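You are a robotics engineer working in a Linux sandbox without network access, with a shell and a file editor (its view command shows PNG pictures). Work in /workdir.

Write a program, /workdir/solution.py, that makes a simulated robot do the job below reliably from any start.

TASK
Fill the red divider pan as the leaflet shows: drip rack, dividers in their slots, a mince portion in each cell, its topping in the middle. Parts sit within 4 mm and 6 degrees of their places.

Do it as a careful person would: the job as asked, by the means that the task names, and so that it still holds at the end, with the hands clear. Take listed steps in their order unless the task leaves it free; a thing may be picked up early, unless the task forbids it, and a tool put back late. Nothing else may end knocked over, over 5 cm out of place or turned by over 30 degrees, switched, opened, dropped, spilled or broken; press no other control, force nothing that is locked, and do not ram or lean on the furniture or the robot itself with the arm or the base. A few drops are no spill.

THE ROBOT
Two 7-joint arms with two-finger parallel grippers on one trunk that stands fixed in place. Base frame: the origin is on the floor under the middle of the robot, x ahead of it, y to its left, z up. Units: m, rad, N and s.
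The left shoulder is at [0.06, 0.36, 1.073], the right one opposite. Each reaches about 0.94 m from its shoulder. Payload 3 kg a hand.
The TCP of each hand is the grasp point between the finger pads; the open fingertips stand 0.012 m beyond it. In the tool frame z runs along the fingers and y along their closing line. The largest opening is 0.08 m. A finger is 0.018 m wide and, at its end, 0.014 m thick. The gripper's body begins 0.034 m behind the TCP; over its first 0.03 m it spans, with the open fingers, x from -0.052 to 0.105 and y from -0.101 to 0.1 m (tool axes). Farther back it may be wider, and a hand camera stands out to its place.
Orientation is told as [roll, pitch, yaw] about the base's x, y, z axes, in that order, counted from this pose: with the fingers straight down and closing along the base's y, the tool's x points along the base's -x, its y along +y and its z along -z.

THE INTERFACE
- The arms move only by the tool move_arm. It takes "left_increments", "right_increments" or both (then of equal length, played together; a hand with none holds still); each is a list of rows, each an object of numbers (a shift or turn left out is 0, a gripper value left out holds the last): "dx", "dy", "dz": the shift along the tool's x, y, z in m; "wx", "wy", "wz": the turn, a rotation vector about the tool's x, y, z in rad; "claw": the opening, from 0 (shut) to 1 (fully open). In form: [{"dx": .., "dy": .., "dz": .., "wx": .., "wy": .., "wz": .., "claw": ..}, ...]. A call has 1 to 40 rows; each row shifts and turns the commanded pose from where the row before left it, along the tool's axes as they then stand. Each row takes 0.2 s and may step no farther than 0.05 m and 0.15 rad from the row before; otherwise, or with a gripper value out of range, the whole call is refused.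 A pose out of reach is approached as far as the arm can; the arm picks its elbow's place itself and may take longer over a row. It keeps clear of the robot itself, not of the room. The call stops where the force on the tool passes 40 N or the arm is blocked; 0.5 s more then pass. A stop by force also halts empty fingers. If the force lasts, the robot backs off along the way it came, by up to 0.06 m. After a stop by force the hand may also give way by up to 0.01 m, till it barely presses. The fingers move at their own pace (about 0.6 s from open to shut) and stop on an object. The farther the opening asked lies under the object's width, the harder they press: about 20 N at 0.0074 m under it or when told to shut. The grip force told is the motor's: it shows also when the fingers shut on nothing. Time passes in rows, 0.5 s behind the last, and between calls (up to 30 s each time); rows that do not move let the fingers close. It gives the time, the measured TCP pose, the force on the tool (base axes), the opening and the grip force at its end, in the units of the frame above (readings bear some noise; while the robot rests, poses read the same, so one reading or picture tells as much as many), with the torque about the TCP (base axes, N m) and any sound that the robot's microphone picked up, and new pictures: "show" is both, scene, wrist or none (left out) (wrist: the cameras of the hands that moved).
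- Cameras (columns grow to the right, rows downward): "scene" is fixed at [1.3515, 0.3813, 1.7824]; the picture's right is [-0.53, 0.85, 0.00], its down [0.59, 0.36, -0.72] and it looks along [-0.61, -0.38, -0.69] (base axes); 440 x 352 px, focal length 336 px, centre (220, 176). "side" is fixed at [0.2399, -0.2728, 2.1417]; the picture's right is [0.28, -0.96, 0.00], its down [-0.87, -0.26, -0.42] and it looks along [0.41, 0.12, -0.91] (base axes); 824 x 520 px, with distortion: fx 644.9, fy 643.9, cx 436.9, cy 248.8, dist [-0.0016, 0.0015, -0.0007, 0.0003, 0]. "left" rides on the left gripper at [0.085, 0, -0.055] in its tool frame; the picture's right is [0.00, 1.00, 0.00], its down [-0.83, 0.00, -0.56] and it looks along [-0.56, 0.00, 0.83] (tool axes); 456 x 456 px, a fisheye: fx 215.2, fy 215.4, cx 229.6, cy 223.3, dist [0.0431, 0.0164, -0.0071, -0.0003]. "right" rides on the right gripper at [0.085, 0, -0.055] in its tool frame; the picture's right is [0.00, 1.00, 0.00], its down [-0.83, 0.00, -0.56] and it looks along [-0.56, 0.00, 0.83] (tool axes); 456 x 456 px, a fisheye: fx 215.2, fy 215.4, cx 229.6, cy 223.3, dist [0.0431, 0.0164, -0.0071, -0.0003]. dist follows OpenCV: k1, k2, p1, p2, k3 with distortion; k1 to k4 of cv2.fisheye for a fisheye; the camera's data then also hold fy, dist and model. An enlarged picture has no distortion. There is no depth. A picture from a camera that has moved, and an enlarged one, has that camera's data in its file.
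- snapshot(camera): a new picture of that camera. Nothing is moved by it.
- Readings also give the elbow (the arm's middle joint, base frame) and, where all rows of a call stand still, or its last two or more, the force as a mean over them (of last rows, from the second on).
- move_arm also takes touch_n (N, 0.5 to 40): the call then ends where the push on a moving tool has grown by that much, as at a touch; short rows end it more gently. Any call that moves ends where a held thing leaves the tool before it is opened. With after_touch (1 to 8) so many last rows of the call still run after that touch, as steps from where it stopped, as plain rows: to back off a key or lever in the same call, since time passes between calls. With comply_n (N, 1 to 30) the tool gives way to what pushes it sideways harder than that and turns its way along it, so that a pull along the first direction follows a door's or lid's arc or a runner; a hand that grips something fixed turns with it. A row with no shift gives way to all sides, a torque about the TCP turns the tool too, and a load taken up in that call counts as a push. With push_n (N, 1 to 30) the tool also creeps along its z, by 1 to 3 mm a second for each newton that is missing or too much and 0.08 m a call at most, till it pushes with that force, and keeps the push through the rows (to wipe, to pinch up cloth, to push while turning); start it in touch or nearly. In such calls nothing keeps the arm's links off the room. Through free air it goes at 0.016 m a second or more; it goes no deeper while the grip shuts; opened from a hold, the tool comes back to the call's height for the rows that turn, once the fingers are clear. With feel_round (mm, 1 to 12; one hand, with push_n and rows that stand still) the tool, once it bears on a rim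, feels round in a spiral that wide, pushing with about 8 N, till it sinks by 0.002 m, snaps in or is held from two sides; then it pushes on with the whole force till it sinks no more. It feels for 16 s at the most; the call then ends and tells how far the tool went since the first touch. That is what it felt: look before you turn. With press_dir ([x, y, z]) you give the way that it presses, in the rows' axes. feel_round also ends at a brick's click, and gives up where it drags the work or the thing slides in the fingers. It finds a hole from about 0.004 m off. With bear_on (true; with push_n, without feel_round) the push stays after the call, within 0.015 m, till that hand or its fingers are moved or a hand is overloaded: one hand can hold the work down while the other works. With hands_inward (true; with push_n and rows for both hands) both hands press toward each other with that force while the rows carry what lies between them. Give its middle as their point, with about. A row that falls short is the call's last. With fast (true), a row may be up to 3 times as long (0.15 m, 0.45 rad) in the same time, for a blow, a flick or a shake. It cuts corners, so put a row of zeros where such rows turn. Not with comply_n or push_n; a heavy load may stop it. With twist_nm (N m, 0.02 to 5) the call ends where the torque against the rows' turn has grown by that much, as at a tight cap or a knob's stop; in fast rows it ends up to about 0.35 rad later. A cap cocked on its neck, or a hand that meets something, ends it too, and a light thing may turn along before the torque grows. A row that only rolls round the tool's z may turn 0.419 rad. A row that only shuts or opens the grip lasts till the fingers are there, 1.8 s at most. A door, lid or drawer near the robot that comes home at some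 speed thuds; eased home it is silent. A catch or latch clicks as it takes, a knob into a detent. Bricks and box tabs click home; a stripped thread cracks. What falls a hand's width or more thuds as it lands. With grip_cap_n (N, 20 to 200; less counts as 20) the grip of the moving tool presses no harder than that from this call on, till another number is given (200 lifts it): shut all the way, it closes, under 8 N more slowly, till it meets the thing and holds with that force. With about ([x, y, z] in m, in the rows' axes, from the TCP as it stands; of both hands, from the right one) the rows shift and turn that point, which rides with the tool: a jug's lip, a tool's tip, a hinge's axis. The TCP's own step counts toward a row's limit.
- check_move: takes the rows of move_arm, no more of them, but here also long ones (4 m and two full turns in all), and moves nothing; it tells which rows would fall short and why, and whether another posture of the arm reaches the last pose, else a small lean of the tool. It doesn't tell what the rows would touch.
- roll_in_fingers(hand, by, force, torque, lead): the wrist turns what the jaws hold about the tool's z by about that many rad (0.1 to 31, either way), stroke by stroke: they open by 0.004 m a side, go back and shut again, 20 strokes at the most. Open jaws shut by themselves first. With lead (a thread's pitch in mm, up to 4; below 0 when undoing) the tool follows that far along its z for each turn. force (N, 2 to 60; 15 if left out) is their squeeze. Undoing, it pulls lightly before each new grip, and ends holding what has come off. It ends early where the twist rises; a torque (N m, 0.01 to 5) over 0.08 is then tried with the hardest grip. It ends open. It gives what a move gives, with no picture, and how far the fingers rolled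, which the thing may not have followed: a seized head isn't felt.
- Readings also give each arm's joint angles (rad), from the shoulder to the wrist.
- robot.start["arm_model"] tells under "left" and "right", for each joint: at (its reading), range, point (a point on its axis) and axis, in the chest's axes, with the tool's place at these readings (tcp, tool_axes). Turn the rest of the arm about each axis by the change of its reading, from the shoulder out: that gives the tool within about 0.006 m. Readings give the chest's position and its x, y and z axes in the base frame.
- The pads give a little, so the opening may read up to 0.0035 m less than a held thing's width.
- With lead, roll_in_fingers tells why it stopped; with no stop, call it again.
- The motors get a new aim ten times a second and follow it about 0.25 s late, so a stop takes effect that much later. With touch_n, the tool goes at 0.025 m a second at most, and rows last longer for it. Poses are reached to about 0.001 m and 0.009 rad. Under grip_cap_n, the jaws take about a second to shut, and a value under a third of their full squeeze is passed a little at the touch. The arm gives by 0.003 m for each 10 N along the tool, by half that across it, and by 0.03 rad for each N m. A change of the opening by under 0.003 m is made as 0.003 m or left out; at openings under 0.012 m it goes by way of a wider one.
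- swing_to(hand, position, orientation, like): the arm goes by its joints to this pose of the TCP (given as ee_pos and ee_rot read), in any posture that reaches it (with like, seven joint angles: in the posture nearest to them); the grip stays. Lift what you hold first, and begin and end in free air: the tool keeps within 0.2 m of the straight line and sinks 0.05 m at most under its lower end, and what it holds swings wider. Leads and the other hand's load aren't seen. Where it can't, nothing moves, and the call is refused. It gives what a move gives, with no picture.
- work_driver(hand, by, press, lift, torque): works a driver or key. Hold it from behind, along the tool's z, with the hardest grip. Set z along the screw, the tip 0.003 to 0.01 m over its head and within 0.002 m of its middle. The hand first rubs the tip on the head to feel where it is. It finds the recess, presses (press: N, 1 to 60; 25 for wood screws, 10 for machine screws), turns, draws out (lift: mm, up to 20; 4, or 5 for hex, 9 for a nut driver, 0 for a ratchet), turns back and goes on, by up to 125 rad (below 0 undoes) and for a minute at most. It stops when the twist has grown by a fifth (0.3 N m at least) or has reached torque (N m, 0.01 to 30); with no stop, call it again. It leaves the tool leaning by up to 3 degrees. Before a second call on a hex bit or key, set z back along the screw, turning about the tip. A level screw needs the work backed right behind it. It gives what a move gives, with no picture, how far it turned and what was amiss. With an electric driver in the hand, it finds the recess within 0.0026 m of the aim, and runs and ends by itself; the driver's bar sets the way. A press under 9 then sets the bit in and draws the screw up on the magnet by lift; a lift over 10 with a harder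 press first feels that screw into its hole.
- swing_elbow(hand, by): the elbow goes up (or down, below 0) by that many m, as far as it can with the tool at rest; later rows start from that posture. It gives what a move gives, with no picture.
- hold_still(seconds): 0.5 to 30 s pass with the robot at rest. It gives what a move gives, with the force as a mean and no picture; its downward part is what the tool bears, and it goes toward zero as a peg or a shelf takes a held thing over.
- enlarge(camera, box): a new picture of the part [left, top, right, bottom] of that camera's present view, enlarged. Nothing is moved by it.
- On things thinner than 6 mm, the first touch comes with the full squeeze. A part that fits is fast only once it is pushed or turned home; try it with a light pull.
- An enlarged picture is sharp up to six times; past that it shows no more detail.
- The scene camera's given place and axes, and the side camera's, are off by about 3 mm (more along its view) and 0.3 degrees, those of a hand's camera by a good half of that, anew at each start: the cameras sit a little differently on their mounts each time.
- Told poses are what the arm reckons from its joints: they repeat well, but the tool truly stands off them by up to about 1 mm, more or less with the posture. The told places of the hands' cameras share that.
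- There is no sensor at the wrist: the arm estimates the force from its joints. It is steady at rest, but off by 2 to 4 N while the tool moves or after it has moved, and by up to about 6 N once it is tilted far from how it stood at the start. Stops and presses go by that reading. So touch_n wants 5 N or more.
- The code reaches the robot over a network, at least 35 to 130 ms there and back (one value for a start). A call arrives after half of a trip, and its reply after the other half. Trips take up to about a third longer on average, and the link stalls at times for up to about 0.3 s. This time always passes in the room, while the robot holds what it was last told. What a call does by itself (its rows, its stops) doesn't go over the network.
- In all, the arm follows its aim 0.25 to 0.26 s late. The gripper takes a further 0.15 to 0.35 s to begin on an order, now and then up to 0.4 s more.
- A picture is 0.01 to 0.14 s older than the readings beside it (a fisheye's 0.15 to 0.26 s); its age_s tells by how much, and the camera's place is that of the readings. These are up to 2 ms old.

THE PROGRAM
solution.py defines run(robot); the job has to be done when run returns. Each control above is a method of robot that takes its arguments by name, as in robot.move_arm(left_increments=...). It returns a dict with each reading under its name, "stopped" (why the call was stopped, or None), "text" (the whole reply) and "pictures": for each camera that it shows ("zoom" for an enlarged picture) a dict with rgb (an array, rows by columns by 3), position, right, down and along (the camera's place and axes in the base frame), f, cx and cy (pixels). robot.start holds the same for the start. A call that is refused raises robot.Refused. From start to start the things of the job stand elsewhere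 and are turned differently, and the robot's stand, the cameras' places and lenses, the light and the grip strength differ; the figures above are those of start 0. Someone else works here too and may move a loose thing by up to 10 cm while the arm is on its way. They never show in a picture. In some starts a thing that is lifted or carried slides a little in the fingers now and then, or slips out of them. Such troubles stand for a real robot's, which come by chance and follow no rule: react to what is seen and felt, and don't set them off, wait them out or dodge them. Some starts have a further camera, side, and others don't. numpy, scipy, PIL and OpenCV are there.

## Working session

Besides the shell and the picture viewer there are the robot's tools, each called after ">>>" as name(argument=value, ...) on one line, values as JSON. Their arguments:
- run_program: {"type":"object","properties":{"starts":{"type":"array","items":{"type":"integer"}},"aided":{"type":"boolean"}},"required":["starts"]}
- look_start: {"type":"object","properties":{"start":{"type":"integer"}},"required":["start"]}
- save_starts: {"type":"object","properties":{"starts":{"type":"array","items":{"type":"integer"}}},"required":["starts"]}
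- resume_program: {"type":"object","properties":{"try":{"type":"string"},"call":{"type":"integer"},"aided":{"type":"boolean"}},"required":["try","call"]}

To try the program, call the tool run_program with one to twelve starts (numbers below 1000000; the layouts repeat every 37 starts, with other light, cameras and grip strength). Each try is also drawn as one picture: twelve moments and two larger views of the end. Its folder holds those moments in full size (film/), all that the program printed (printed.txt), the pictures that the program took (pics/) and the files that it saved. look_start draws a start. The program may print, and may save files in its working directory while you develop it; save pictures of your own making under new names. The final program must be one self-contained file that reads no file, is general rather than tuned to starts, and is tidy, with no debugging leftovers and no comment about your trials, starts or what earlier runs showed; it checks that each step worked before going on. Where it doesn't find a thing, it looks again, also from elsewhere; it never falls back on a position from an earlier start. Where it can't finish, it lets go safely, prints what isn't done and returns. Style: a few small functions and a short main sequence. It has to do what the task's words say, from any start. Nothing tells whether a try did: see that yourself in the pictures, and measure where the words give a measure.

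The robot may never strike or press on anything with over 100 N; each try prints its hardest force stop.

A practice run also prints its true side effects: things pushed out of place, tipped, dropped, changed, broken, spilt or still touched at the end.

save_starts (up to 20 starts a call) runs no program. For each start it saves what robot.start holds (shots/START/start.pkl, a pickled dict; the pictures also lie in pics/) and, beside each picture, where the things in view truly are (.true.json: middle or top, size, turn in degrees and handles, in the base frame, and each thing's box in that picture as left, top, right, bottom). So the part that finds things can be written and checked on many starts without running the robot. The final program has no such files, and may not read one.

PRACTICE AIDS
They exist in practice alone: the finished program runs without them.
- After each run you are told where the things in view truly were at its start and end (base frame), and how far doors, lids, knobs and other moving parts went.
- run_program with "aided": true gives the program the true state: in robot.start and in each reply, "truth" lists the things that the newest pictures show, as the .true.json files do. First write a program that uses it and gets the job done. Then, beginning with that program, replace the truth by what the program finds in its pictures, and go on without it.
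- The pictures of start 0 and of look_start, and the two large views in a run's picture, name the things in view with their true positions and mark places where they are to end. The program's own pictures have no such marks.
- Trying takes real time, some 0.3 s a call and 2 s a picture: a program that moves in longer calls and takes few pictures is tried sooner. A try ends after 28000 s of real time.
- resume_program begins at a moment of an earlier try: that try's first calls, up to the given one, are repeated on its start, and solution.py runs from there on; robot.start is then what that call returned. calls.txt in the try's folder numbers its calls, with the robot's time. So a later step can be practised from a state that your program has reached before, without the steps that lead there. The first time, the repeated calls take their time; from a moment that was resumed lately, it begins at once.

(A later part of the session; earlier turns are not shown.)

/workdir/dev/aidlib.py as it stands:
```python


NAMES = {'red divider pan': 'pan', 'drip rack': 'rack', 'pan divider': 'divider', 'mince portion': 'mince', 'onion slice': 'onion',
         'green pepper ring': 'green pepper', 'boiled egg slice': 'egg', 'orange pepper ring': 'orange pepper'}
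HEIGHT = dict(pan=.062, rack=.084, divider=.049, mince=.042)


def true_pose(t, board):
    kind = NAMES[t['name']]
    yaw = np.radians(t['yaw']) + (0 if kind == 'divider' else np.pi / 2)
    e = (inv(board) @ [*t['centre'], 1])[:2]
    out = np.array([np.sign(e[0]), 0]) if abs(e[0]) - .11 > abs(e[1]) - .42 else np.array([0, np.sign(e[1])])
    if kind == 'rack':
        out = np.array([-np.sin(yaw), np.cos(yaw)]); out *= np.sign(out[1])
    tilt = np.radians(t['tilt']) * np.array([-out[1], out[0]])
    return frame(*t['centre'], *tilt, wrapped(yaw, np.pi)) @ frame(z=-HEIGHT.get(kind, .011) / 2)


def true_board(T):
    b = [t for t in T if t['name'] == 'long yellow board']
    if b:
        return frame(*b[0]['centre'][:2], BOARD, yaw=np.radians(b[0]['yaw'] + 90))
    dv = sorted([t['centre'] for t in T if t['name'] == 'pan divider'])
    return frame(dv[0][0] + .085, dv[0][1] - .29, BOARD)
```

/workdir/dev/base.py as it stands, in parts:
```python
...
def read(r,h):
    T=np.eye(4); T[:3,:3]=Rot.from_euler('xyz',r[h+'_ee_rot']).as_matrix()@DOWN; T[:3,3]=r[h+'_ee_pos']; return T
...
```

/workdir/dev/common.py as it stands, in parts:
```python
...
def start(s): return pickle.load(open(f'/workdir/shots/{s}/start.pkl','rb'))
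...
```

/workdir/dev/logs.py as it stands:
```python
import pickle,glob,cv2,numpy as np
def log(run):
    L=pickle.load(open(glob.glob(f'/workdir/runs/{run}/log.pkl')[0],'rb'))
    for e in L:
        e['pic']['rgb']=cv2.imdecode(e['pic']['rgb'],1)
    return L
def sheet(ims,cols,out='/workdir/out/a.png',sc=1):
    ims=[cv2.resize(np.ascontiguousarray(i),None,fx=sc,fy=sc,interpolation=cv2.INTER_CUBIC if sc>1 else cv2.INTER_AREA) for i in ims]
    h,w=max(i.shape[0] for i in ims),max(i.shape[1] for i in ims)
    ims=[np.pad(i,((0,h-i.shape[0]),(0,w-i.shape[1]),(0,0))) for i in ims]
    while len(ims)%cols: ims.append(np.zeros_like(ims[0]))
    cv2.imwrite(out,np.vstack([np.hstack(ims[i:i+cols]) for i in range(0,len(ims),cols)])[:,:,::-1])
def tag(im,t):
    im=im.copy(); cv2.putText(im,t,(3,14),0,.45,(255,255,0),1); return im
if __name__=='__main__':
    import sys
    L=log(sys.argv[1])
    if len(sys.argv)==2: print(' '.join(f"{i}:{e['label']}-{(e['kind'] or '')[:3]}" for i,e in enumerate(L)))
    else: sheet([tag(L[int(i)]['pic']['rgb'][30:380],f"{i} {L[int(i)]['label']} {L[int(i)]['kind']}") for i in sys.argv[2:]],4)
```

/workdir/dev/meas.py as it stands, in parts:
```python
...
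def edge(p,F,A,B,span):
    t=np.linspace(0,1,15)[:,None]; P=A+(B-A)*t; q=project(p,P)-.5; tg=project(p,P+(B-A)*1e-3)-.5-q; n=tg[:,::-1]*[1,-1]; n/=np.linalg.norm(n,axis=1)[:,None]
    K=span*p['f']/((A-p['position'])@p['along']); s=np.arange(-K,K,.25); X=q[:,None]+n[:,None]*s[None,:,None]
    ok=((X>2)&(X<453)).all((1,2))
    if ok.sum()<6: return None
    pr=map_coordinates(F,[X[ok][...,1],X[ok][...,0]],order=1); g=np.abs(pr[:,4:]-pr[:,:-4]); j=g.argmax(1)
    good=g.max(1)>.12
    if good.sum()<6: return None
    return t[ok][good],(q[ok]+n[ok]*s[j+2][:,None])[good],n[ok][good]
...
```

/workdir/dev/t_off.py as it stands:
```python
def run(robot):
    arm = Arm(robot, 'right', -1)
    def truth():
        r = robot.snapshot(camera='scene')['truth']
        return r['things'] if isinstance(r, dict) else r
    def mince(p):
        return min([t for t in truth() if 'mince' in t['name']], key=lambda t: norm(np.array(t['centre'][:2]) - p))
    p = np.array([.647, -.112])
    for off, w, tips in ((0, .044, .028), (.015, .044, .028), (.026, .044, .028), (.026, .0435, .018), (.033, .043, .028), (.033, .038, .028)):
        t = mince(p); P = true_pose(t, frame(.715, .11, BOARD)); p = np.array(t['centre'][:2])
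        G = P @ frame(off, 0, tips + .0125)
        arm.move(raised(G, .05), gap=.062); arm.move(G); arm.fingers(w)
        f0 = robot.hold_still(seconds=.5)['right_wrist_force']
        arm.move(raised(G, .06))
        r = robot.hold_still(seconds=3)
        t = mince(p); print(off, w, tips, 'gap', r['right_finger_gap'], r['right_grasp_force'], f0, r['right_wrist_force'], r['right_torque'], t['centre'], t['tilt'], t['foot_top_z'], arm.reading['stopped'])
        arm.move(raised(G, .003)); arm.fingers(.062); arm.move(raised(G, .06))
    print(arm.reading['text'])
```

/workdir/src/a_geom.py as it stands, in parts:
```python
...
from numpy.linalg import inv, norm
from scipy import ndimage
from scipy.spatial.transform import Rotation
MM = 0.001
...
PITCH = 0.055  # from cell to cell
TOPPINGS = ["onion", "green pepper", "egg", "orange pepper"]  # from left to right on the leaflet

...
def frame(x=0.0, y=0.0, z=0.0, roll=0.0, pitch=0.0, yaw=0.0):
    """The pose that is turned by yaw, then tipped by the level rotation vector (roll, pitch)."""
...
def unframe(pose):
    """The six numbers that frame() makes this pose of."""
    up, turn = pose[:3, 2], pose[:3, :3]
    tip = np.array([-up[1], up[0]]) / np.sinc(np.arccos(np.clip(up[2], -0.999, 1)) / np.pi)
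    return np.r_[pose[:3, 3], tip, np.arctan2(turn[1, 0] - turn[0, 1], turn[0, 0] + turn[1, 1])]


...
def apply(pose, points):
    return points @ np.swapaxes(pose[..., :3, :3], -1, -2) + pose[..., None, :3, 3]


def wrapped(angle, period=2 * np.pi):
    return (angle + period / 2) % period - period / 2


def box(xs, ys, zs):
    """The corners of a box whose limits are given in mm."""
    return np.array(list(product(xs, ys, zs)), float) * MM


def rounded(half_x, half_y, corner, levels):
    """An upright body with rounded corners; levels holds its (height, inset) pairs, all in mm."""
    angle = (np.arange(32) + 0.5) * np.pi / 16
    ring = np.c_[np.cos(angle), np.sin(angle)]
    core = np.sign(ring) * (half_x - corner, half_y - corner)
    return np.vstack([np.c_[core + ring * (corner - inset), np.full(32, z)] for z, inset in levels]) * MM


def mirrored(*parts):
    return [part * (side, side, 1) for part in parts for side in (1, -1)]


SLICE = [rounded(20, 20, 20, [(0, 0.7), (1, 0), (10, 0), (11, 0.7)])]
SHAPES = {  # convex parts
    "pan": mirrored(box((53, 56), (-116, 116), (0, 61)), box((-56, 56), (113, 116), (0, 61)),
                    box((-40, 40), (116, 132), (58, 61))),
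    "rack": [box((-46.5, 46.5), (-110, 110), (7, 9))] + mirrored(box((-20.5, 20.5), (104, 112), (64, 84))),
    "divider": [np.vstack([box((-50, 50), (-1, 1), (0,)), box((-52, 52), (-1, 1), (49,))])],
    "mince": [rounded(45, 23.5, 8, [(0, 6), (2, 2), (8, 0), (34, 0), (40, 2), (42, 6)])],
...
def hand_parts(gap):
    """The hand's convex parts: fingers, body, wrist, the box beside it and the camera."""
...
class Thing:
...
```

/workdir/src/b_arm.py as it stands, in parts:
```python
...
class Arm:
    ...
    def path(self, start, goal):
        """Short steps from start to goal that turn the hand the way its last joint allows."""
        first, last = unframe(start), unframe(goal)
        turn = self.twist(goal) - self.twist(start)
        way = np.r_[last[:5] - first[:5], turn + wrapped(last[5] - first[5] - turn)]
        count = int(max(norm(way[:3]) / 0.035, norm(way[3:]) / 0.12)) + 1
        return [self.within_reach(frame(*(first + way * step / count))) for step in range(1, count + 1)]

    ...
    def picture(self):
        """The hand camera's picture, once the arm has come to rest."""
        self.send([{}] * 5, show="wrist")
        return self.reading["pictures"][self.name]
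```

View /workdir/out/a.png

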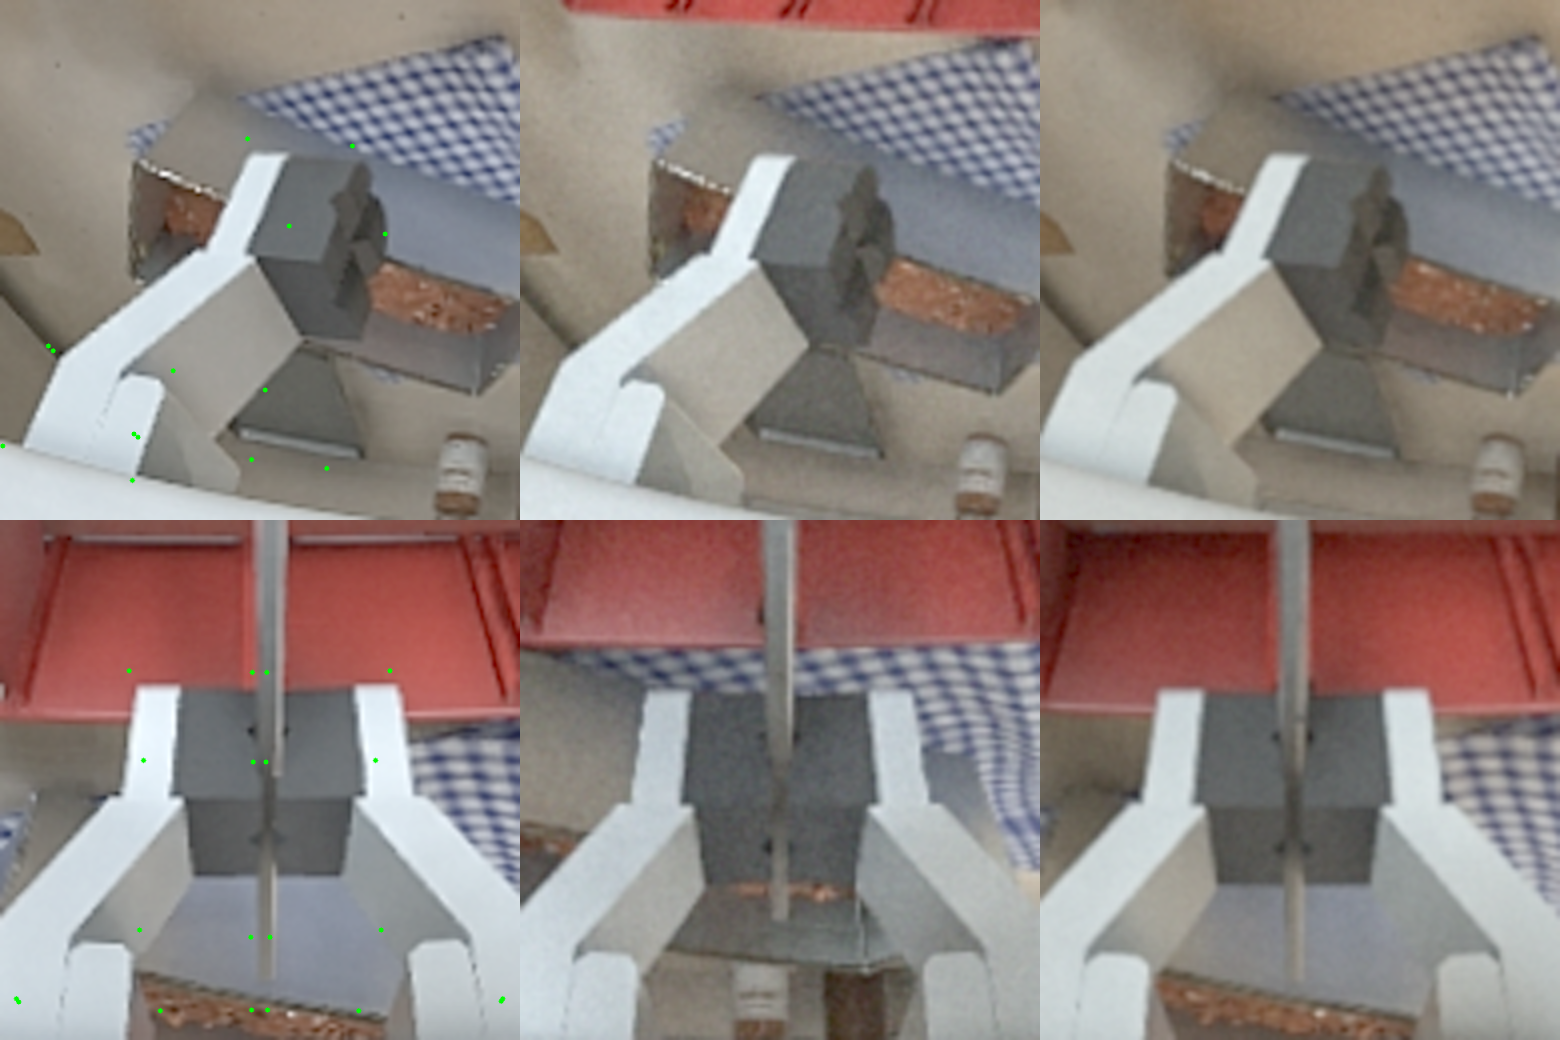

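```bash
cd /workdir && sed -i 's/^from scipy import ndimage$/from scipy.spatial import ConvexHull/' src/a_geom.py && cat > src/c_vision.py <<'E'


# ---------------------------------------------------------------- seeing

ANY = (-9, 9)
COLOURS = {  # limits of brightness, redness and blueness, each as a logarithm and counted from the board's
    "yellow": (ANY, (-0.15, 0.15), (-0.25, 0.22)),
    "red": (ANY, (0.62, 9), (0.05, 9)),
    "mince": ((-1.7, 0.3), (0.14, 0.72), (0.07, 0.55)),
    "steel": (ANY, (-0.3, 0.2), (0.2, 0.8)),
    "purple": (ANY, (-0.06, 0.6), (0.47, 1.1)),
    "green": (ANY, (-9, -0.12), (-9, 0.25)),
    "orange": (ANY, (0.12, 0.8), (-9, 0.03)),
    "white": ((-0.25, 9), (-0.2, 0.08), (0.2, 0.7)),
    "yolk": (ANY, (-0.05, 0.3), (-9, -0.22)),
}


class Outline:
    """Convex parts of one colour."""

    def __init__(self, colour, *parts):
        self.colour, self.parts, self.solids, ends, sides = colour, parts, [], [], []
        for part in parts:
            hull = ConvexHull(part)
            self.solids.append(np.unique(hull.equations.round(6), axis=0))
            for (face, corner), other in np.ndenumerate(hull.neighbors):
                if face < other and not np.allclose(*hull.equations[[face, other]]):
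                    ends.append(part[np.delete(hull.simplices[face], corner)])
                    sides.append(hull.equations[[face, other]])
        self.ends, self.sides = np.array(ends), np.array(sides)

    def contour(self, eye):
        """Points along the silhouette as seen from the eye, their outward normals and their weights."""
        facing = self.sides @ np.r_[eye, 1] > 0
        edges = np.flatnonzero(facing[:, 0] != facing[:, 1])
        lengths = norm(self.ends[edges, 1] - self.ends[edges, 0], axis=1) / 0.005
        counts = np.ceil(lengths).astype(int)
        shares = np.concatenate([(np.arange(count) + 0.5) / count for count in counts])[:, None]
        edges = edges.repeat(counts)
        way = self.ends[edges, 1] - self.ends[edges, 0]
        points = self.ends[edges, 0] + shares * way
        normals = np.cross(way, points - eye)
        sines = norm(normals, axis=1) / norm(way, axis=1) / norm(points - eye, axis=1)
        normals *= (np.sign((normals * self.sides[edges, :, :3].sum(1)).sum(1)) / norm(normals, axis=1))[:, None]
        return points, normals, (lengths / counts).repeat(counts) * sines


def crosses(solids, eye, points, depth=1.0, margin=0.0):
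    """Whether the sight lines to the points meet one of the solids within this share of their length."""
    met = np.zeros(len(points), bool)
    for planes in solids:
        slope, clear = (points - eye) @ planes[:, :3].T + 1e-12, planes @ np.r_[eye, 1] - margin
        share = -clear / slope
        met |= np.where(slope < 0, share, 0).max(1).clip(0) < np.where(slope > 0, share, depth).min(1).clip(None, depth)
    return met


HOLES = [box((x - 2.5, x + 2.5), (y - 2.5, y + 2.5), (8.9, 9))
         for x, y in product((np.arange(4) - 1.5) * 20, (np.arange(12) - 5.5) * 17.47)]
OUTLINES = {
    "board": [Outline("yellow", box((-110, 110), (-420, 420), (-12, 0)))],
    "pan": [Outline("red", np.vstack([rounded(52, 113, 4, [(0, 0)]), rounded(55.5, 116, 4, [(61, 0)])]),
                    *mirrored(box((-40, 40), (114, 132), (58, 61))))],
    "rack": [Outline("hole", *HOLES), Outline("steel", SHAPES["rack"][0])],
    "divider": [Outline("steel", box((-52, 52), (-1, 1), (48.8, 49)))],
    "mince": [Outline("mince", *SHAPES["mince"])],
    "onion": [Outline("purple", *SLICE)],
    "green pepper": [Outline("green", *SLICE)],
    "egg": [Outline("white", *SLICE), Outline("yolk", rounded(11.5, 11.5, 11.5, [(10.9, 0), (11, 0)]))],
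    "orange pepper": [Outline("orange", *SLICE)],
}
SOLIDS = {kind: Outline(None, *parts).solids for kind, parts in SHAPES.items()}


class View:
    """A picture from a hand's camera."""

    def __init__(self, picture, hand, gap):
        self.lens, self.hand, self.gap, self.eye = picture, hand, gap, np.array(picture["position"])
        self.axes = np.column_stack([picture[name] for name in ("right", "down", "along")])
        self.fingers = Outline(None, *hand_parts(gap)[:5]).solids
        self.rgb = cv2.GaussianBlur(picture["rgb"].astype(np.float32), (0, 0), 0.6) + 8
        red, green, blue = cv2.split(np.log(self.rgb))
        tones = np.dstack([(red + green + blue) / 3, red - green, blue - green])
        board = tones[(abs(tones[..., 1:] - (0.15, -0.58)) < (0.13, 0.2)).all(-1)]
        self.tones = tones - np.float32(np.median(board, 0) if len(board) > 2000 else (4.4, 0.15, -0.57))
        self.scores = {}

    def score(self, colour):
        """From 0 to 1, how much each pixel has this colour."""
        if colour not in self.scores:
            light = self.tones[..., 0].copy()
            if colour == "hole":
                disc = cv2.getStructuringElement(cv2.MORPH_ELLIPSE, (15, 15))
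                self.scores[colour] = np.clip(cv2.morphologyEx(light, cv2.MORPH_BLACKHAT, disc) / 0.5, 0, 1)
            elif colour == "bright":
                self.scores[colour] = np.clip(0.5 + light - cv2.blur(light, (25, 25)), 0, 1)
            else:
                low, high = np.float32(COLOURS[colour]).T
                inside = np.minimum(self.tones - low, high - self.tones) / np.float32((0.5, 0.14, 0.14))
                self.scores[colour] = np.clip(inside.min(-1) + 0.5, 0, 1)
        return self.scores[colour]

    def project(self, points):
        local = (points - self.eye) @ self.axes
        across = norm(local[..., :2], axis=-1, keepdims=True) + 1e-12
        angle = np.arctan2(across, local[..., 2:])
        angle = angle * np.polyval([*self.lens["dist"][::-1], 1], np.minimum(angle, 1.3) ** 2)
        pixels = local[..., :2] / across * angle * (self.lens["f"], self.lens["fy"])
        return np.float32(pixels + (self.lens["cx"] - 0.5, self.lens["cy"] - 0.5))

    def sample(self, image, points):
        return cv2.remap(image, self.project(points), None, cv2.INTER_LINEAR, borderMode=cv2.BORDER_REPLICATE)

    def shows(self, points, things=()):
        """Whether the points lie in the picture, with neither the hand nor one of the things before them."""
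        off_centre = self.project(points) - np.array(self.rgb.shape[1::-1]) / 2
        shown = (abs(off_centre).max(-1) < len(self.rgb) / 2 - 5) & (norm(off_centre, axis=-1) < 1.1 * self.lens["f"])
        for pose, solids in [(self.hand, self.fingers)] + [(thing.pose, SOLIDS[thing.kind]) for thing in things]:
            local = apply(inv(pose), np.vstack([self.eye, points[shown]]))
            shown[shown] = ~crosses(solids, local[0], local[1:], margin=MM)
        return shown

    def edges(self, colour, points, normals, reach):
        """Along each normal, where the likeliest edge of this colour lies, how clear it is, and the search's step."""
        steps = np.maximum(norm(points - self.eye, axis=1) / self.lens["f"] * 0.7, reach / 5)
        ticks = np.arange(-14, 15)
        lines = points[:, None] + normals[:, None] * (steps[:, None] * ticks)[..., None]
        rgb, score = self.sample(self.rgb, lines), self.sample(self.score(colour), lines)
        change = norm(rgb[:, 4:-2] - rgb[:, 2:-4], axis=-1) / rgb.mean((1, 2))[:, None]
        fall = (score[:, :-6] + score[:, 1:-5] - score[:, 5:-1] - score[:, 6:]) / 2
        clarity = change / (change + 0.3) * (0.15 + fall.clip(0))
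        peaks = (change[:, 1:-1] >= change[:, :-2]) & (change[:, 1:-1] > change[:, 2:])
        nearness = np.exp(-0.5 * (ticks[4:-4] / np.maximum(reach / steps, 2.0)[:, None]) ** 2)
        rated = clarity[:, 1:-1] * peaks * nearness
        best, rows = rated.argmax(1), np.arange(len(points))
        before, peak, after = (change[rows, best + k] for k in range(3))
        tick = ticks[4:-4][best] + np.clip(0.5 * (after - before) / (2 * peak - before - after + 1e-6), -0.5, 0.5)
        return tick * steps, rated[rows, best], steps


def fit(outlines, pose, views, slack, reach=0.008, things=(), alike=()):
    """The pose near the given one whose outlines lie on the pictures' edges, and how well they do, from 0 to 1.

    Slack tells how far it may be off, along (mm) and about (degrees) its own axes. Things may hide it; those of them
    that are alike also blot out the edges that they stand behind.
    """
    pivot = frame(*np.vstack(outlines[0].parts).mean(0))
    prior = np.diag(1 / np.r_[np.multiply(slack[:3], MM), np.radians(slack[3:])] ** 2)
    first = pose = pose @ pivot
    for reach in np.r_[np.geomspace(reach, MM, 7), MM, MM]:
        normal, pull, found, total = prior.copy(), prior @ unframe(inv(pose) @ first), 0, 1e-9
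        for view, outline in product(views, outlines):
            own = pose @ inv(pivot)
            eye = apply(inv(own), view.eye[None])[0]
            local, outward, weights = outline.contour(eye)
            beside = local + outward * 0.002
            shown = view.shows(apply(own, local), things)
            if outline.colour == "red":
                shown &= ~crosses(outline.solids, eye, beside, 9)
            for thing in alike:
                there = apply(inv(thing.pose) @ own, np.vstack([eye, beside]))
                shown &= ~crosses(SOLIDS[thing.kind], there[0], there[1:], 9)
            if shown.any():
                local, outward, weights = local[shown], outward[shown], weights[shown]
                offsets, clarity, steps = view.edges(outline.colour, apply(own, local), outward @ own[:3, :3].T, reach)
                levers = np.c_[outward, np.cross(local - pivot[:3, 3], outward)]
                weighted = levers.T * (weights * clarity / (steps ** 2 + (0.5 * MM) ** 2))
                normal, pull = normal + weighted @ levers, pull + weighted @ offsets
                found, total = found + weights @ np.minimum(clarity / 0.3, 1), total + weights.sum()
                TRACE.append((view, apply(own, local), outward @ own[:3, :3].T, offsets, clarity, local, weights))
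        pose = pose @ frame(*np.linalg.solve(normal, pull))
    return pose @ inv(pivot), found / (total + 3)
TRACE = []
E
cat > dev/vt.py <<'E'
import sys,time; sys.path.insert(0,'/workdir/dev')
import numpy as np
np.set_printoptions(precision=2,suppress=True,linewidth=200)
from logs import *
for f in ('src/a_geom.py','src/b_arm.py','src/c_vision.py','src/d_plan.py','dev/aidlib.py'): exec(open('/workdir/'+f).read())
RUNS=['011_start0','011_start1','011_start3']+['012_start%d'%s for s in (2,4,7,9,12,14,15,17,21,27,31,36)]
def mkview(e,shift=None):
    v=View(e['pic'],e['pose'],e['gap'])
    if shift is not None: v.eye=v.eye+e['pose'][:3,:3]@shift
    return v
def truths(e): return [Thing(NAMES[t['name']],true_pose(t,e['board'])) for t in e['truth'] if t['name'] in NAMES]
def draw(view,n=1,sc=3,pad=25,size=None,text='',gamma=.75):
    tr=[t for t in TRACE if t[0] is view][-n:]
    if not tr: return np.zeros((50,50,3),np.uint8)
    uv=np.vstack([view.project(t[1]) for t in tr]); lo=np.maximum(uv.min(0)-pad,0).astype(int); hi=np.minimum(uv.max(0)+pad,455).astype(int)
    if size:
        c=(lo+hi)//2; h=max(hi-lo)//2; lo=np.maximum(c-h,0); hi=np.minimum(c+h,455); sc=size/max(hi-lo)
    im=cv2.resize(view.lens['rgb'][lo[1]:hi[1],lo[0]:hi[0]],None,fx=sc,fy=sc,interpolation=cv2.INTER_CUBIC); im=(255*(im/255.)**gamma).astype(np.uint8)
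    for t in tr:
        a=(view.project(t[1])+.5-lo)*sc; b=(view.project(t[1]+t[2]*t[3][:,None])+.5-lo)*sc
        for p,q,c in zip(a,b,t[4]):
            cv2.circle(im,tuple(np.int32(p)),1,(0,255,255) if c>.3 else (0,90,255) if c>.08 else (255,0,255),-1)
            if c>.08: cv2.line(im,tuple(np.int32(p)),tuple(np.int32(q)),(255,255,255),1)
    return tag(im,text)
def err(P,Q,kind):
    o=unframe(inv(Q)@P); o[5]=0 if kind in TOPPINGS else wrapped(o[5],np.pi)
    c=np.array([[0,0,HEIGHT.get(kind,.011)/2]])
    return np.r_[(apply(inv(Q)@P,c)-c)[0]/MM,np.degrees(o[3:])]
E
cat > /tmp/t1.py <<'E'
exec(open('/workdir/dev/vt.py').read())
def strips(gap,y0=9.5,y1=13.8,z0=-9.3,z1=7):
    y=gap/2/MM
    return [Outline('bright',*mirrored(box((-9,-8.9),(y+y0,y+y1),(z0,z1))),)]
def strips(gap,y0=9.5,y1=13.8,z0=-9.3,z1=7):
    y=gap/2/MM; p=box((-9,-8.9),(y+y0,y+y1),(z0,z1))
    return [Outline('bright',p,p*(1,-1,1))]
ims=[]
for r in RUNS:
    L=log(r); out=[]
    for arm in ('left','right'):
        es=[e for e in L if e['arm']==arm and (e['label']=='survey' or e['label']=='hover')]
        R=[]
        for e in es[:6]:
            v=mkview(e); v.fingers=[]; TRACE.clear()
            P,q=fit(strips(e['gap']),e['pose'],[v],(2,2,2,.01,.01,.01),.002)
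            R.append(np.r_[(inv(e['pose'])@P)[:3,3]/MM,q,e['gap']/MM])
            if len(ims)<4 and len(R)==1: ims.append(draw(v,sc=3.5))
        R=np.array(R); print(r,arm,R[0],R[:,:4].std(0),len(R))
sheet(ims,2)
E
python /tmp/t1.py
```

```text
011_start0 left [-0.94 -1.67 -0.91  0.66 80.1 ] [0.66 0.14 0.43 0.11] 6
011_start0 right [ 0.49  0.57  0.08  0.74 80.1 ] [0.22 0.17 0.34 0.08] 6
011_start1 left [ 1.21  0.75  0.28  0.7  80.  ] [0.58 0.17 0.19 0.09] 6
011_start1 right [-2.6  -0.27  0.1   0.71 80.  ] [0.35 0.27 0.28 0.08] 6
011_start3 left [ 0.85  0.98 -0.57  0.68 80.  ] [0.42 0.32 0.39 0.04] 6
011_start3 right [ 1.18 -0.56  0.12  0.63 80.  ] [0.28 0.82 0.19 0.12] 6
012_start2 left [ 0.01  0.9  -0.47  0.73 80.  ] [0.4  0.19 0.12 0.1 ] 6
012_start2 right [ 1.86 -0.9   1.09  0.61 80.  ] [0.3  0.09 0.98 0.09] 6
012_start4 left [-0.25  1.72  1.79  0.72 80.  ] [0.25 0.13 0.54 0.12] 6
012_start4 right [-1.5   0.1  -1.53  0.72 80.  ] [0.28 0.49 1.49 0.11] 6
012_start7 left [-1.29  1.54 -0.65  0.63 79.9 ] [0.62 0.45 1.09 0.11] 6
012_start7 right [-3.03 -1.8   2.22  0.73 79.9 ] [0.51 0.22 0.93 0.12] 6
012_start9 left [ 1.16 -1.26  1.83  0.63 80.  ] [0.33 0.31 1.17 0.12] 6
012_start9 right [ 1.65  0.12 -2.1   0.65 80.  ] [0.21 0.35 1.36 0.12] 6
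012_start12 left [-0.54 -0.55  2.05  0.7  79.9 ] [0.46 0.25 1.26 0.11] 6
012_start12 right [-3.19 -0.89  0.48  0.63 79.9 ] [0.3  0.52 0.38 0.08] 6
012_start14 left [-1.16  0.1   0.72  0.69 79.9 ] [0.34 0.23 0.18 0.05] 6
012_start14 right [ 1.42  0.25  0.42  0.74 79.9 ] [0.18 0.44 0.16 0.14] 6
012_start15 left [-2.6   0.06  0.63  0.63 80.  ] [0.57 0.13 0.46 0.07] 6
012_start15 right [ 0.66  1.13  0.08  0.67 80.  ] [0.09 0.14 0.13 0.06] 6
012_start17 left [-2.05 -0.43  0.57  0.67 80.  ] [0.32 0.37 0.2  0.11] 6
012_start17 right [ 0.6  -0.93  1.81  0.74 80.  ] [0.5  0.44 0.82 0.15] 6
012_start21 left [-1.17  0.15  1.06  0.67 79.9 ] [0.32 0.13 0.34 0.07] 6
012_start21 right [-2.24 -0.95  1.66  0.74 79.9 ] [0.17 0.1  0.18 0.06] 6
012_start27 left [-0.09 -0.15  0.62  0.64 80.  ] [0.27 0.3  0.28 0.1 ] 6
012_start27 right [-2.5  -0.72  0.21  0.74 80.  ] [0.25 0.45 0.14 0.07] 6
012_start31 left [ 1.88 -0.75 -0.76  0.63 80.  ] [0.53 0.21 0.85 0.12] 6
012_start31 right [-0.28 -1.02 -0.14  0.74 80.  ] [0.45 0.59 0.67 0.1 ] 6
012_start36 left [-0.88  0.08  0.86  0.64 79.9 ] [0.51 0.3  0.25 0.1 ] 6
012_start36 right [ 0.15  0.96  0.65  0.74 79.9 ] [0.15 0.54 0.21 0.06] 5
```

View /workdir/out/a.png

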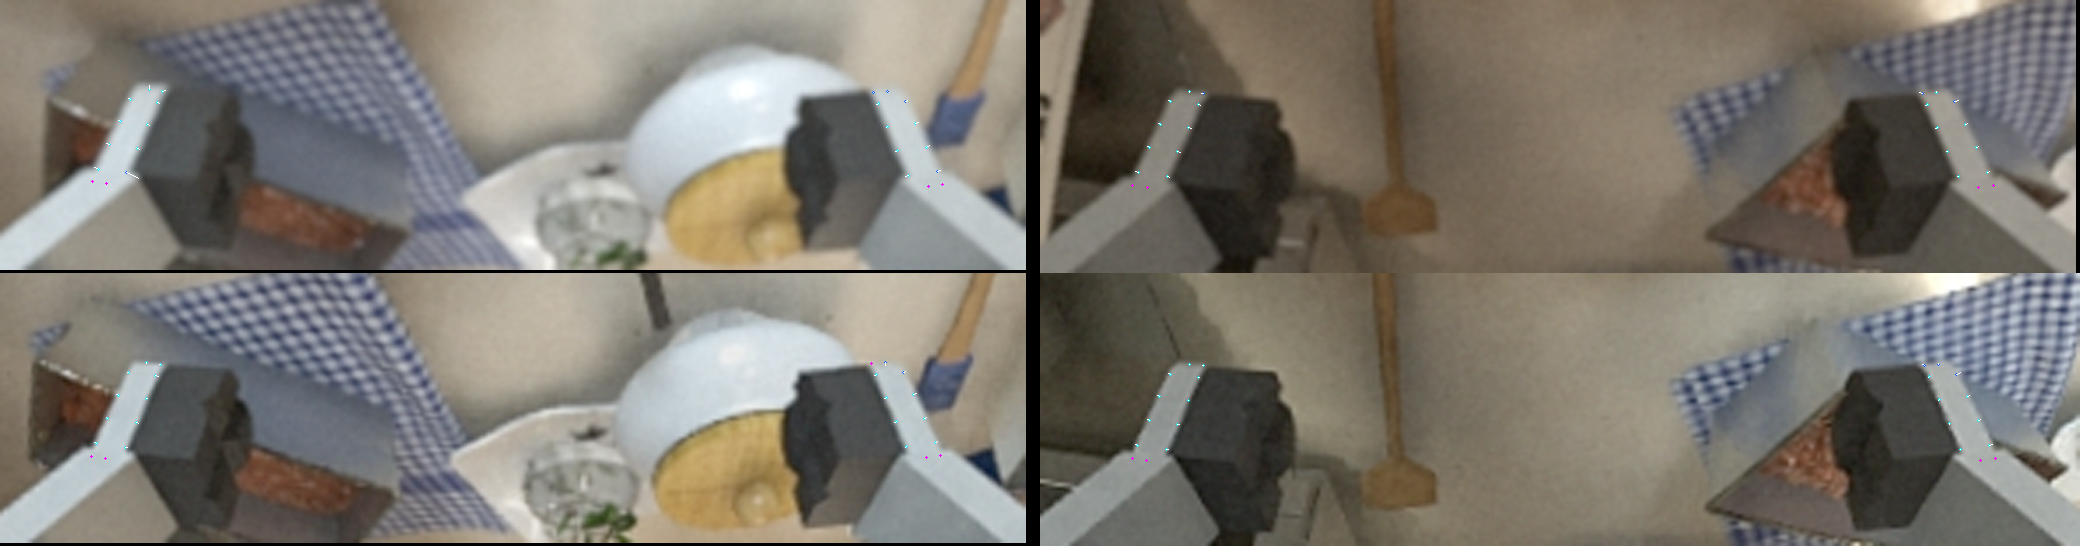

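```bash
cd /workdir && cat > /tmp/t1.py <<'E'
exec(open('/workdir/dev/vt.py').read())
def strips(gap,y0=9.5,y1=13.8,z0=-9.3,z1=5.5):
    y=gap/2/MM; p=box((-9,-8.9),(y+y0,y+y1),(z0,z1))
    return [Outline('bright',p,p*(1,-1,1))]
acc=[]
for r in RUNS[3:]:
    L=log(r); out=[]
    for arm in ('left','right'):
        es=[e for e in L if e['arm']==arm and (e['label'] in('survey','hover') or e['label']=='held0.07' and e['kind']=='divider')]
        R=[]
        for e in es:
            v=mkview(e); v.fingers=[]; TRACE.clear()
            P,q=fit(strips(e['gap']),e['pose'],[v],(2,2,2,.01,.01,.01),.002)
            R.append(np.r_[(inv(e['pose'])@P)[:3,3]/MM,q,e['gap']/MM])
            t=TRACE[-1]; loc=t[5]/MM; yy=abs(loc[:,1])-e['gap']/2/MM
            g=[(abs(yy-9.5)<.05),(abs(yy-13.8)<.05),abs(loc[:,2]+9.3)<.05]
            acc.append([e['gap']/MM]+[np.median(t[3][m])/MM for m in g])
        R=np.array(R)
        if r in ('012_start4','012_start31','012_start12'): print(r,arm,'\n',R[:,[4,0,1,2]].T.round(1))
acc=np.array(acc)
for lo,hi in ((0,5),(5,30),(30,70),(70,90)): m=(acc[:,0]>lo)&(acc[:,0]<=hi); print(lo,np.nanmean(acc[m],0),np.nanstd(acc[m],0))
E
python /tmp/t1.py 2>/dev/null
```

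```text
012_start4 left 
 [[80.  23.7 18.9  1.7 18.5  1.7 18.5  1.7 56.3 56.5 56.1 80.  80.  80. ]
 [-0.3 -0.1 -0.3 -0.8 -1.1 -0.5 -0.1 -0.3 -0.7 -0.8 -1.1 -0.3 -0.3 -0.5]
 [ 1.7  1.4  1.8  1.7  1.6  1.5  1.7  2.   1.7  1.8  1.   1.5  1.8  1.5]
 [ 1.9  2.   0.8  1.9 -1.6  2.   0.8  1.9  0.   1.6  1.6  2.2  1.9  1.9]]
012_start4 right 
 [[80.  63.  62.6 63.4 62.8 55.  80.  56.1 79.8 55.6 80. ]
 [-1.5 -1.4 -1.7 -1.3 -1.1 -1.  -1.5 -1.1 -1.4 -1.2 -1.3]
 [ 0.1 -0.4  0.2 -0.2 -0.4  1.1 -0.3 -0.3 -0.1 -0.3 -0.5]
 [-1.7  2.7 -1.9  2.5  1.9 -1.6  2.4  1.6 -1.9  0.6  2.2]]
012_start12 left 
 [[79.9 23.5 18.9  1.6 18.1  1.6 18.1  1.6 79.9 79.9 74.  79.9 55.9 79.9 55.9 79.9 55.9 79.9 55.9 79.9 55.9 79.9 55.9 79.9 55.9 79.9 55.9 79.9 79.9 79.9]
 [-0.6 -0.1 -0.7 -0.5 -1.6 -0.2 -0.1 -0.2 -0.7 -0.5 -0.5 -0.9 -0.8 -0.4 -0.7 -0.4 -0.6 -0.9 -0.9 -0.4 -0.7 -0.6 -0.4 -0.4 -0.5 -0.3 -0.6 -0.9 -0.5 -0.2]
 [-0.6 -0.5 -0.1 -0.7 -0.1 -0.8 -0.7 -0.8 -0.5 -0.5 -0.6 -0.6 -0.4 -0.5 -0.3 -0.7 -0.5 -0.6 -0.2 -0.6 -1.1 -0.5 -1.  -0.6 -1.  -0.4 -0.6 -0.5 -0.5 -0.7]
 [ 2.1  2.3  1.5  1.9 -1.2  2.3  0.8  2.1  2.1  2.1  2.4  2.2  2.2  2.2  2.5  2.1  2.4  2.1  2.4  2.2  2.   2.2  1.8  2.1  2.   2.   1.8  2.1  2.1  2.2]]
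012_start12 right 
 [[79.9 62.9 62.4 79.4 62.4 62.6 54.8 79.4 79.4 79.4 79.4 79.4 79.4 55.6 79.9 79.9 79.9 79.9 55.9 79.9 79.9]
 [-3.1 -2.4 -2.3 -3.1 -2.4 -2.7 -2.7 -3.1 -3.  -2.9 -3.  -3.  -3.  -1.2 -3.3 -2.9 -2.9 -2.9 -1.5 -2.8 -3. ]
 [-0.9 -1.   0.5 -1.  -0.5 -0.8 -0.7 -1.  -1.  -1.  -1.  -0.8 -1.2  0.4 -1.1 -1.2 -1.  -1.   0.1 -1.1 -1. ]
 [ 2.   1.4  1.5  2.   2.6  1.9  2.5  2.1  2.1 -1.8  1.9  2.   2.1  0.4  1.8  2.3  1.8  2.2  0.9  2.2  1.7]]
012_start31 left 
 [[80.  24.4 18.8  1.7 18.3  1.7 18.3  1.7 62.9 62.6 79.5 79.5 79.5 55.7 56.3 55.7 56.  79.8 79.8]
 [ 1.9  1.1  0.4 -0.7  0.3 -0.4  0.9 -0.5  0.5  1.6  1.6  1.1  1.5  1.2  1.2  1.6  1.1  1.7  1.6]
 [-0.7 -0.9 -0.5 -0.4 -0.5 -0.5 -0.3 -0.7 -0.9 -0.4 -1.  -0.6 -0.9 -1.2 -0.5 -0.4 -0.6 -0.7 -0.8]
 [-1.6 -1.7 -1.6 -1.2 -0.7 -1.3 -0.7 -1.  -1.9 -1.6 -1.5  1.7 -1.6  1.3 -1.9 -1.3 -1.6 -1.7 -1.7]]
012_start31 right 
 [[80.  62.9 70.5 79.8 79.8 79.8 79.8]
 [-0.3 -0.5  0.8 -0.4 -0.2 -0.2 -0.5]
 [-1.  -1.1 -2.4 -0.7 -1.1 -0.7 -1.2]
 [-0.1 -0.  -1.8  0.   0.  -0.  -0.1]]
0 [1.75 0.23 0.5  0.05] [0.1  0.12 0.24 0.18]
5 [19.82  0.14  0.47 -0.04] [2.51 0.14 0.19 0.37]
30 [58.63  0.14  0.39 -0.07] [3.5  0.12 0.13 0.3 ]
70 [79.41  0.19  0.32 -0.13] [1.88 0.08 0.11 0.39]
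```

```bash
cd /workdir && cat > /tmp/t1.py <<'E'
exec(open('/workdir/dev/vt.py').read())
import common
def startview(s,arm):
    st=common.start(s); P=frame(*st[arm+'_ee_pos']); P[:3,:3]=Rotation.from_euler('xyz',st[arm+'_ee_rot']).as_matrix()
    return View(st['pictures'][arm],P,st[arm+'_finger_gap'])
ys=np.arange(-4,36,.05); zs=np.arange(-14,36,.05)
acc=[]
for s in range(40):
  for arm in ('left','right'):
    v=startview(s,arm)
    if s<6 and arm=='left': print(v.hand[:3,3],v.gap)
    for sg in (1,-1):
        G=np.stack(np.broadcast_arrays(-9,sg*(ys[None]+40),zs[:,None]),-1)*MM
        im=v.sample(v.rgb,apply(v.hand,G.reshape(-1,3)).reshape(G.shape))
        acc.append(cv2.resize(im,None,fx=.25,fy=.25,interpolation=cv2.INTER_AREA))
acc=np.array(acc); m=np.median(acc,0)
# align by translation
g=lambda a: np.log(a.mean(-1))
for it in range(2):
    out=[];sh=[]
    for a in acc:
        t=g(m)[25:-25,25:-25]; r=cv2.matchTemplate(cv2.Laplacian(cv2.GaussianBlur(g(a),(0,0),4),-1),cv2.Laplacian(cv2.GaussianBlur(g(m),(0,0),4),-1)[25:-25,25:-25],cv2.TM_CCORR)
        k=np.array(np.unravel_index(r.argmax(),r.shape))-25; sh.append(k)
    sh=np.array(sh,float); sh-=sh.mean(0)
    m=np.median([cv2.warpAffine(a,np.float32([[1,0,-k[1]],[0,1,-k[0]]]),a.shape[1::-1],borderMode=1) for a,k in zip(acc,sh)],0)
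print(sh.std(0)*.2)
im=cv2.resize(np.clip(m*1.3,0,255).astype(np.uint8),None,fx=4,fy=4,interpolation=cv2.INTER_CUBIC)
for y in range(0,36,5): x=int((y+4)*20); cv2.line(im,(x,0),(x,999),(255,0,0),1); cv2.putText(im,str(y),(x+2,12),0,.45,(255,255,0),1)
for z in range(-10,36,5): x=int((z+14)*20); cv2.line(im,(0,x),(799,x),(255,0,0),1); cv2.putText(im,str(z),(2,x-2),0,.45,(255,255,0),1)
sheet([im],1)
E
python /tmp/t1.py
```

```text
[0.51 0.33 1.21] 0.0801
[0.65 0.23 1.2 ] 0.08
[0.46 0.23 1.28] 0.08
[0.54 0.16 1.21] 0.08
[0.5  0.1  1.21] 0.08
[0.62 0.29 1.28] 0.08
[1.61 1.58]
```

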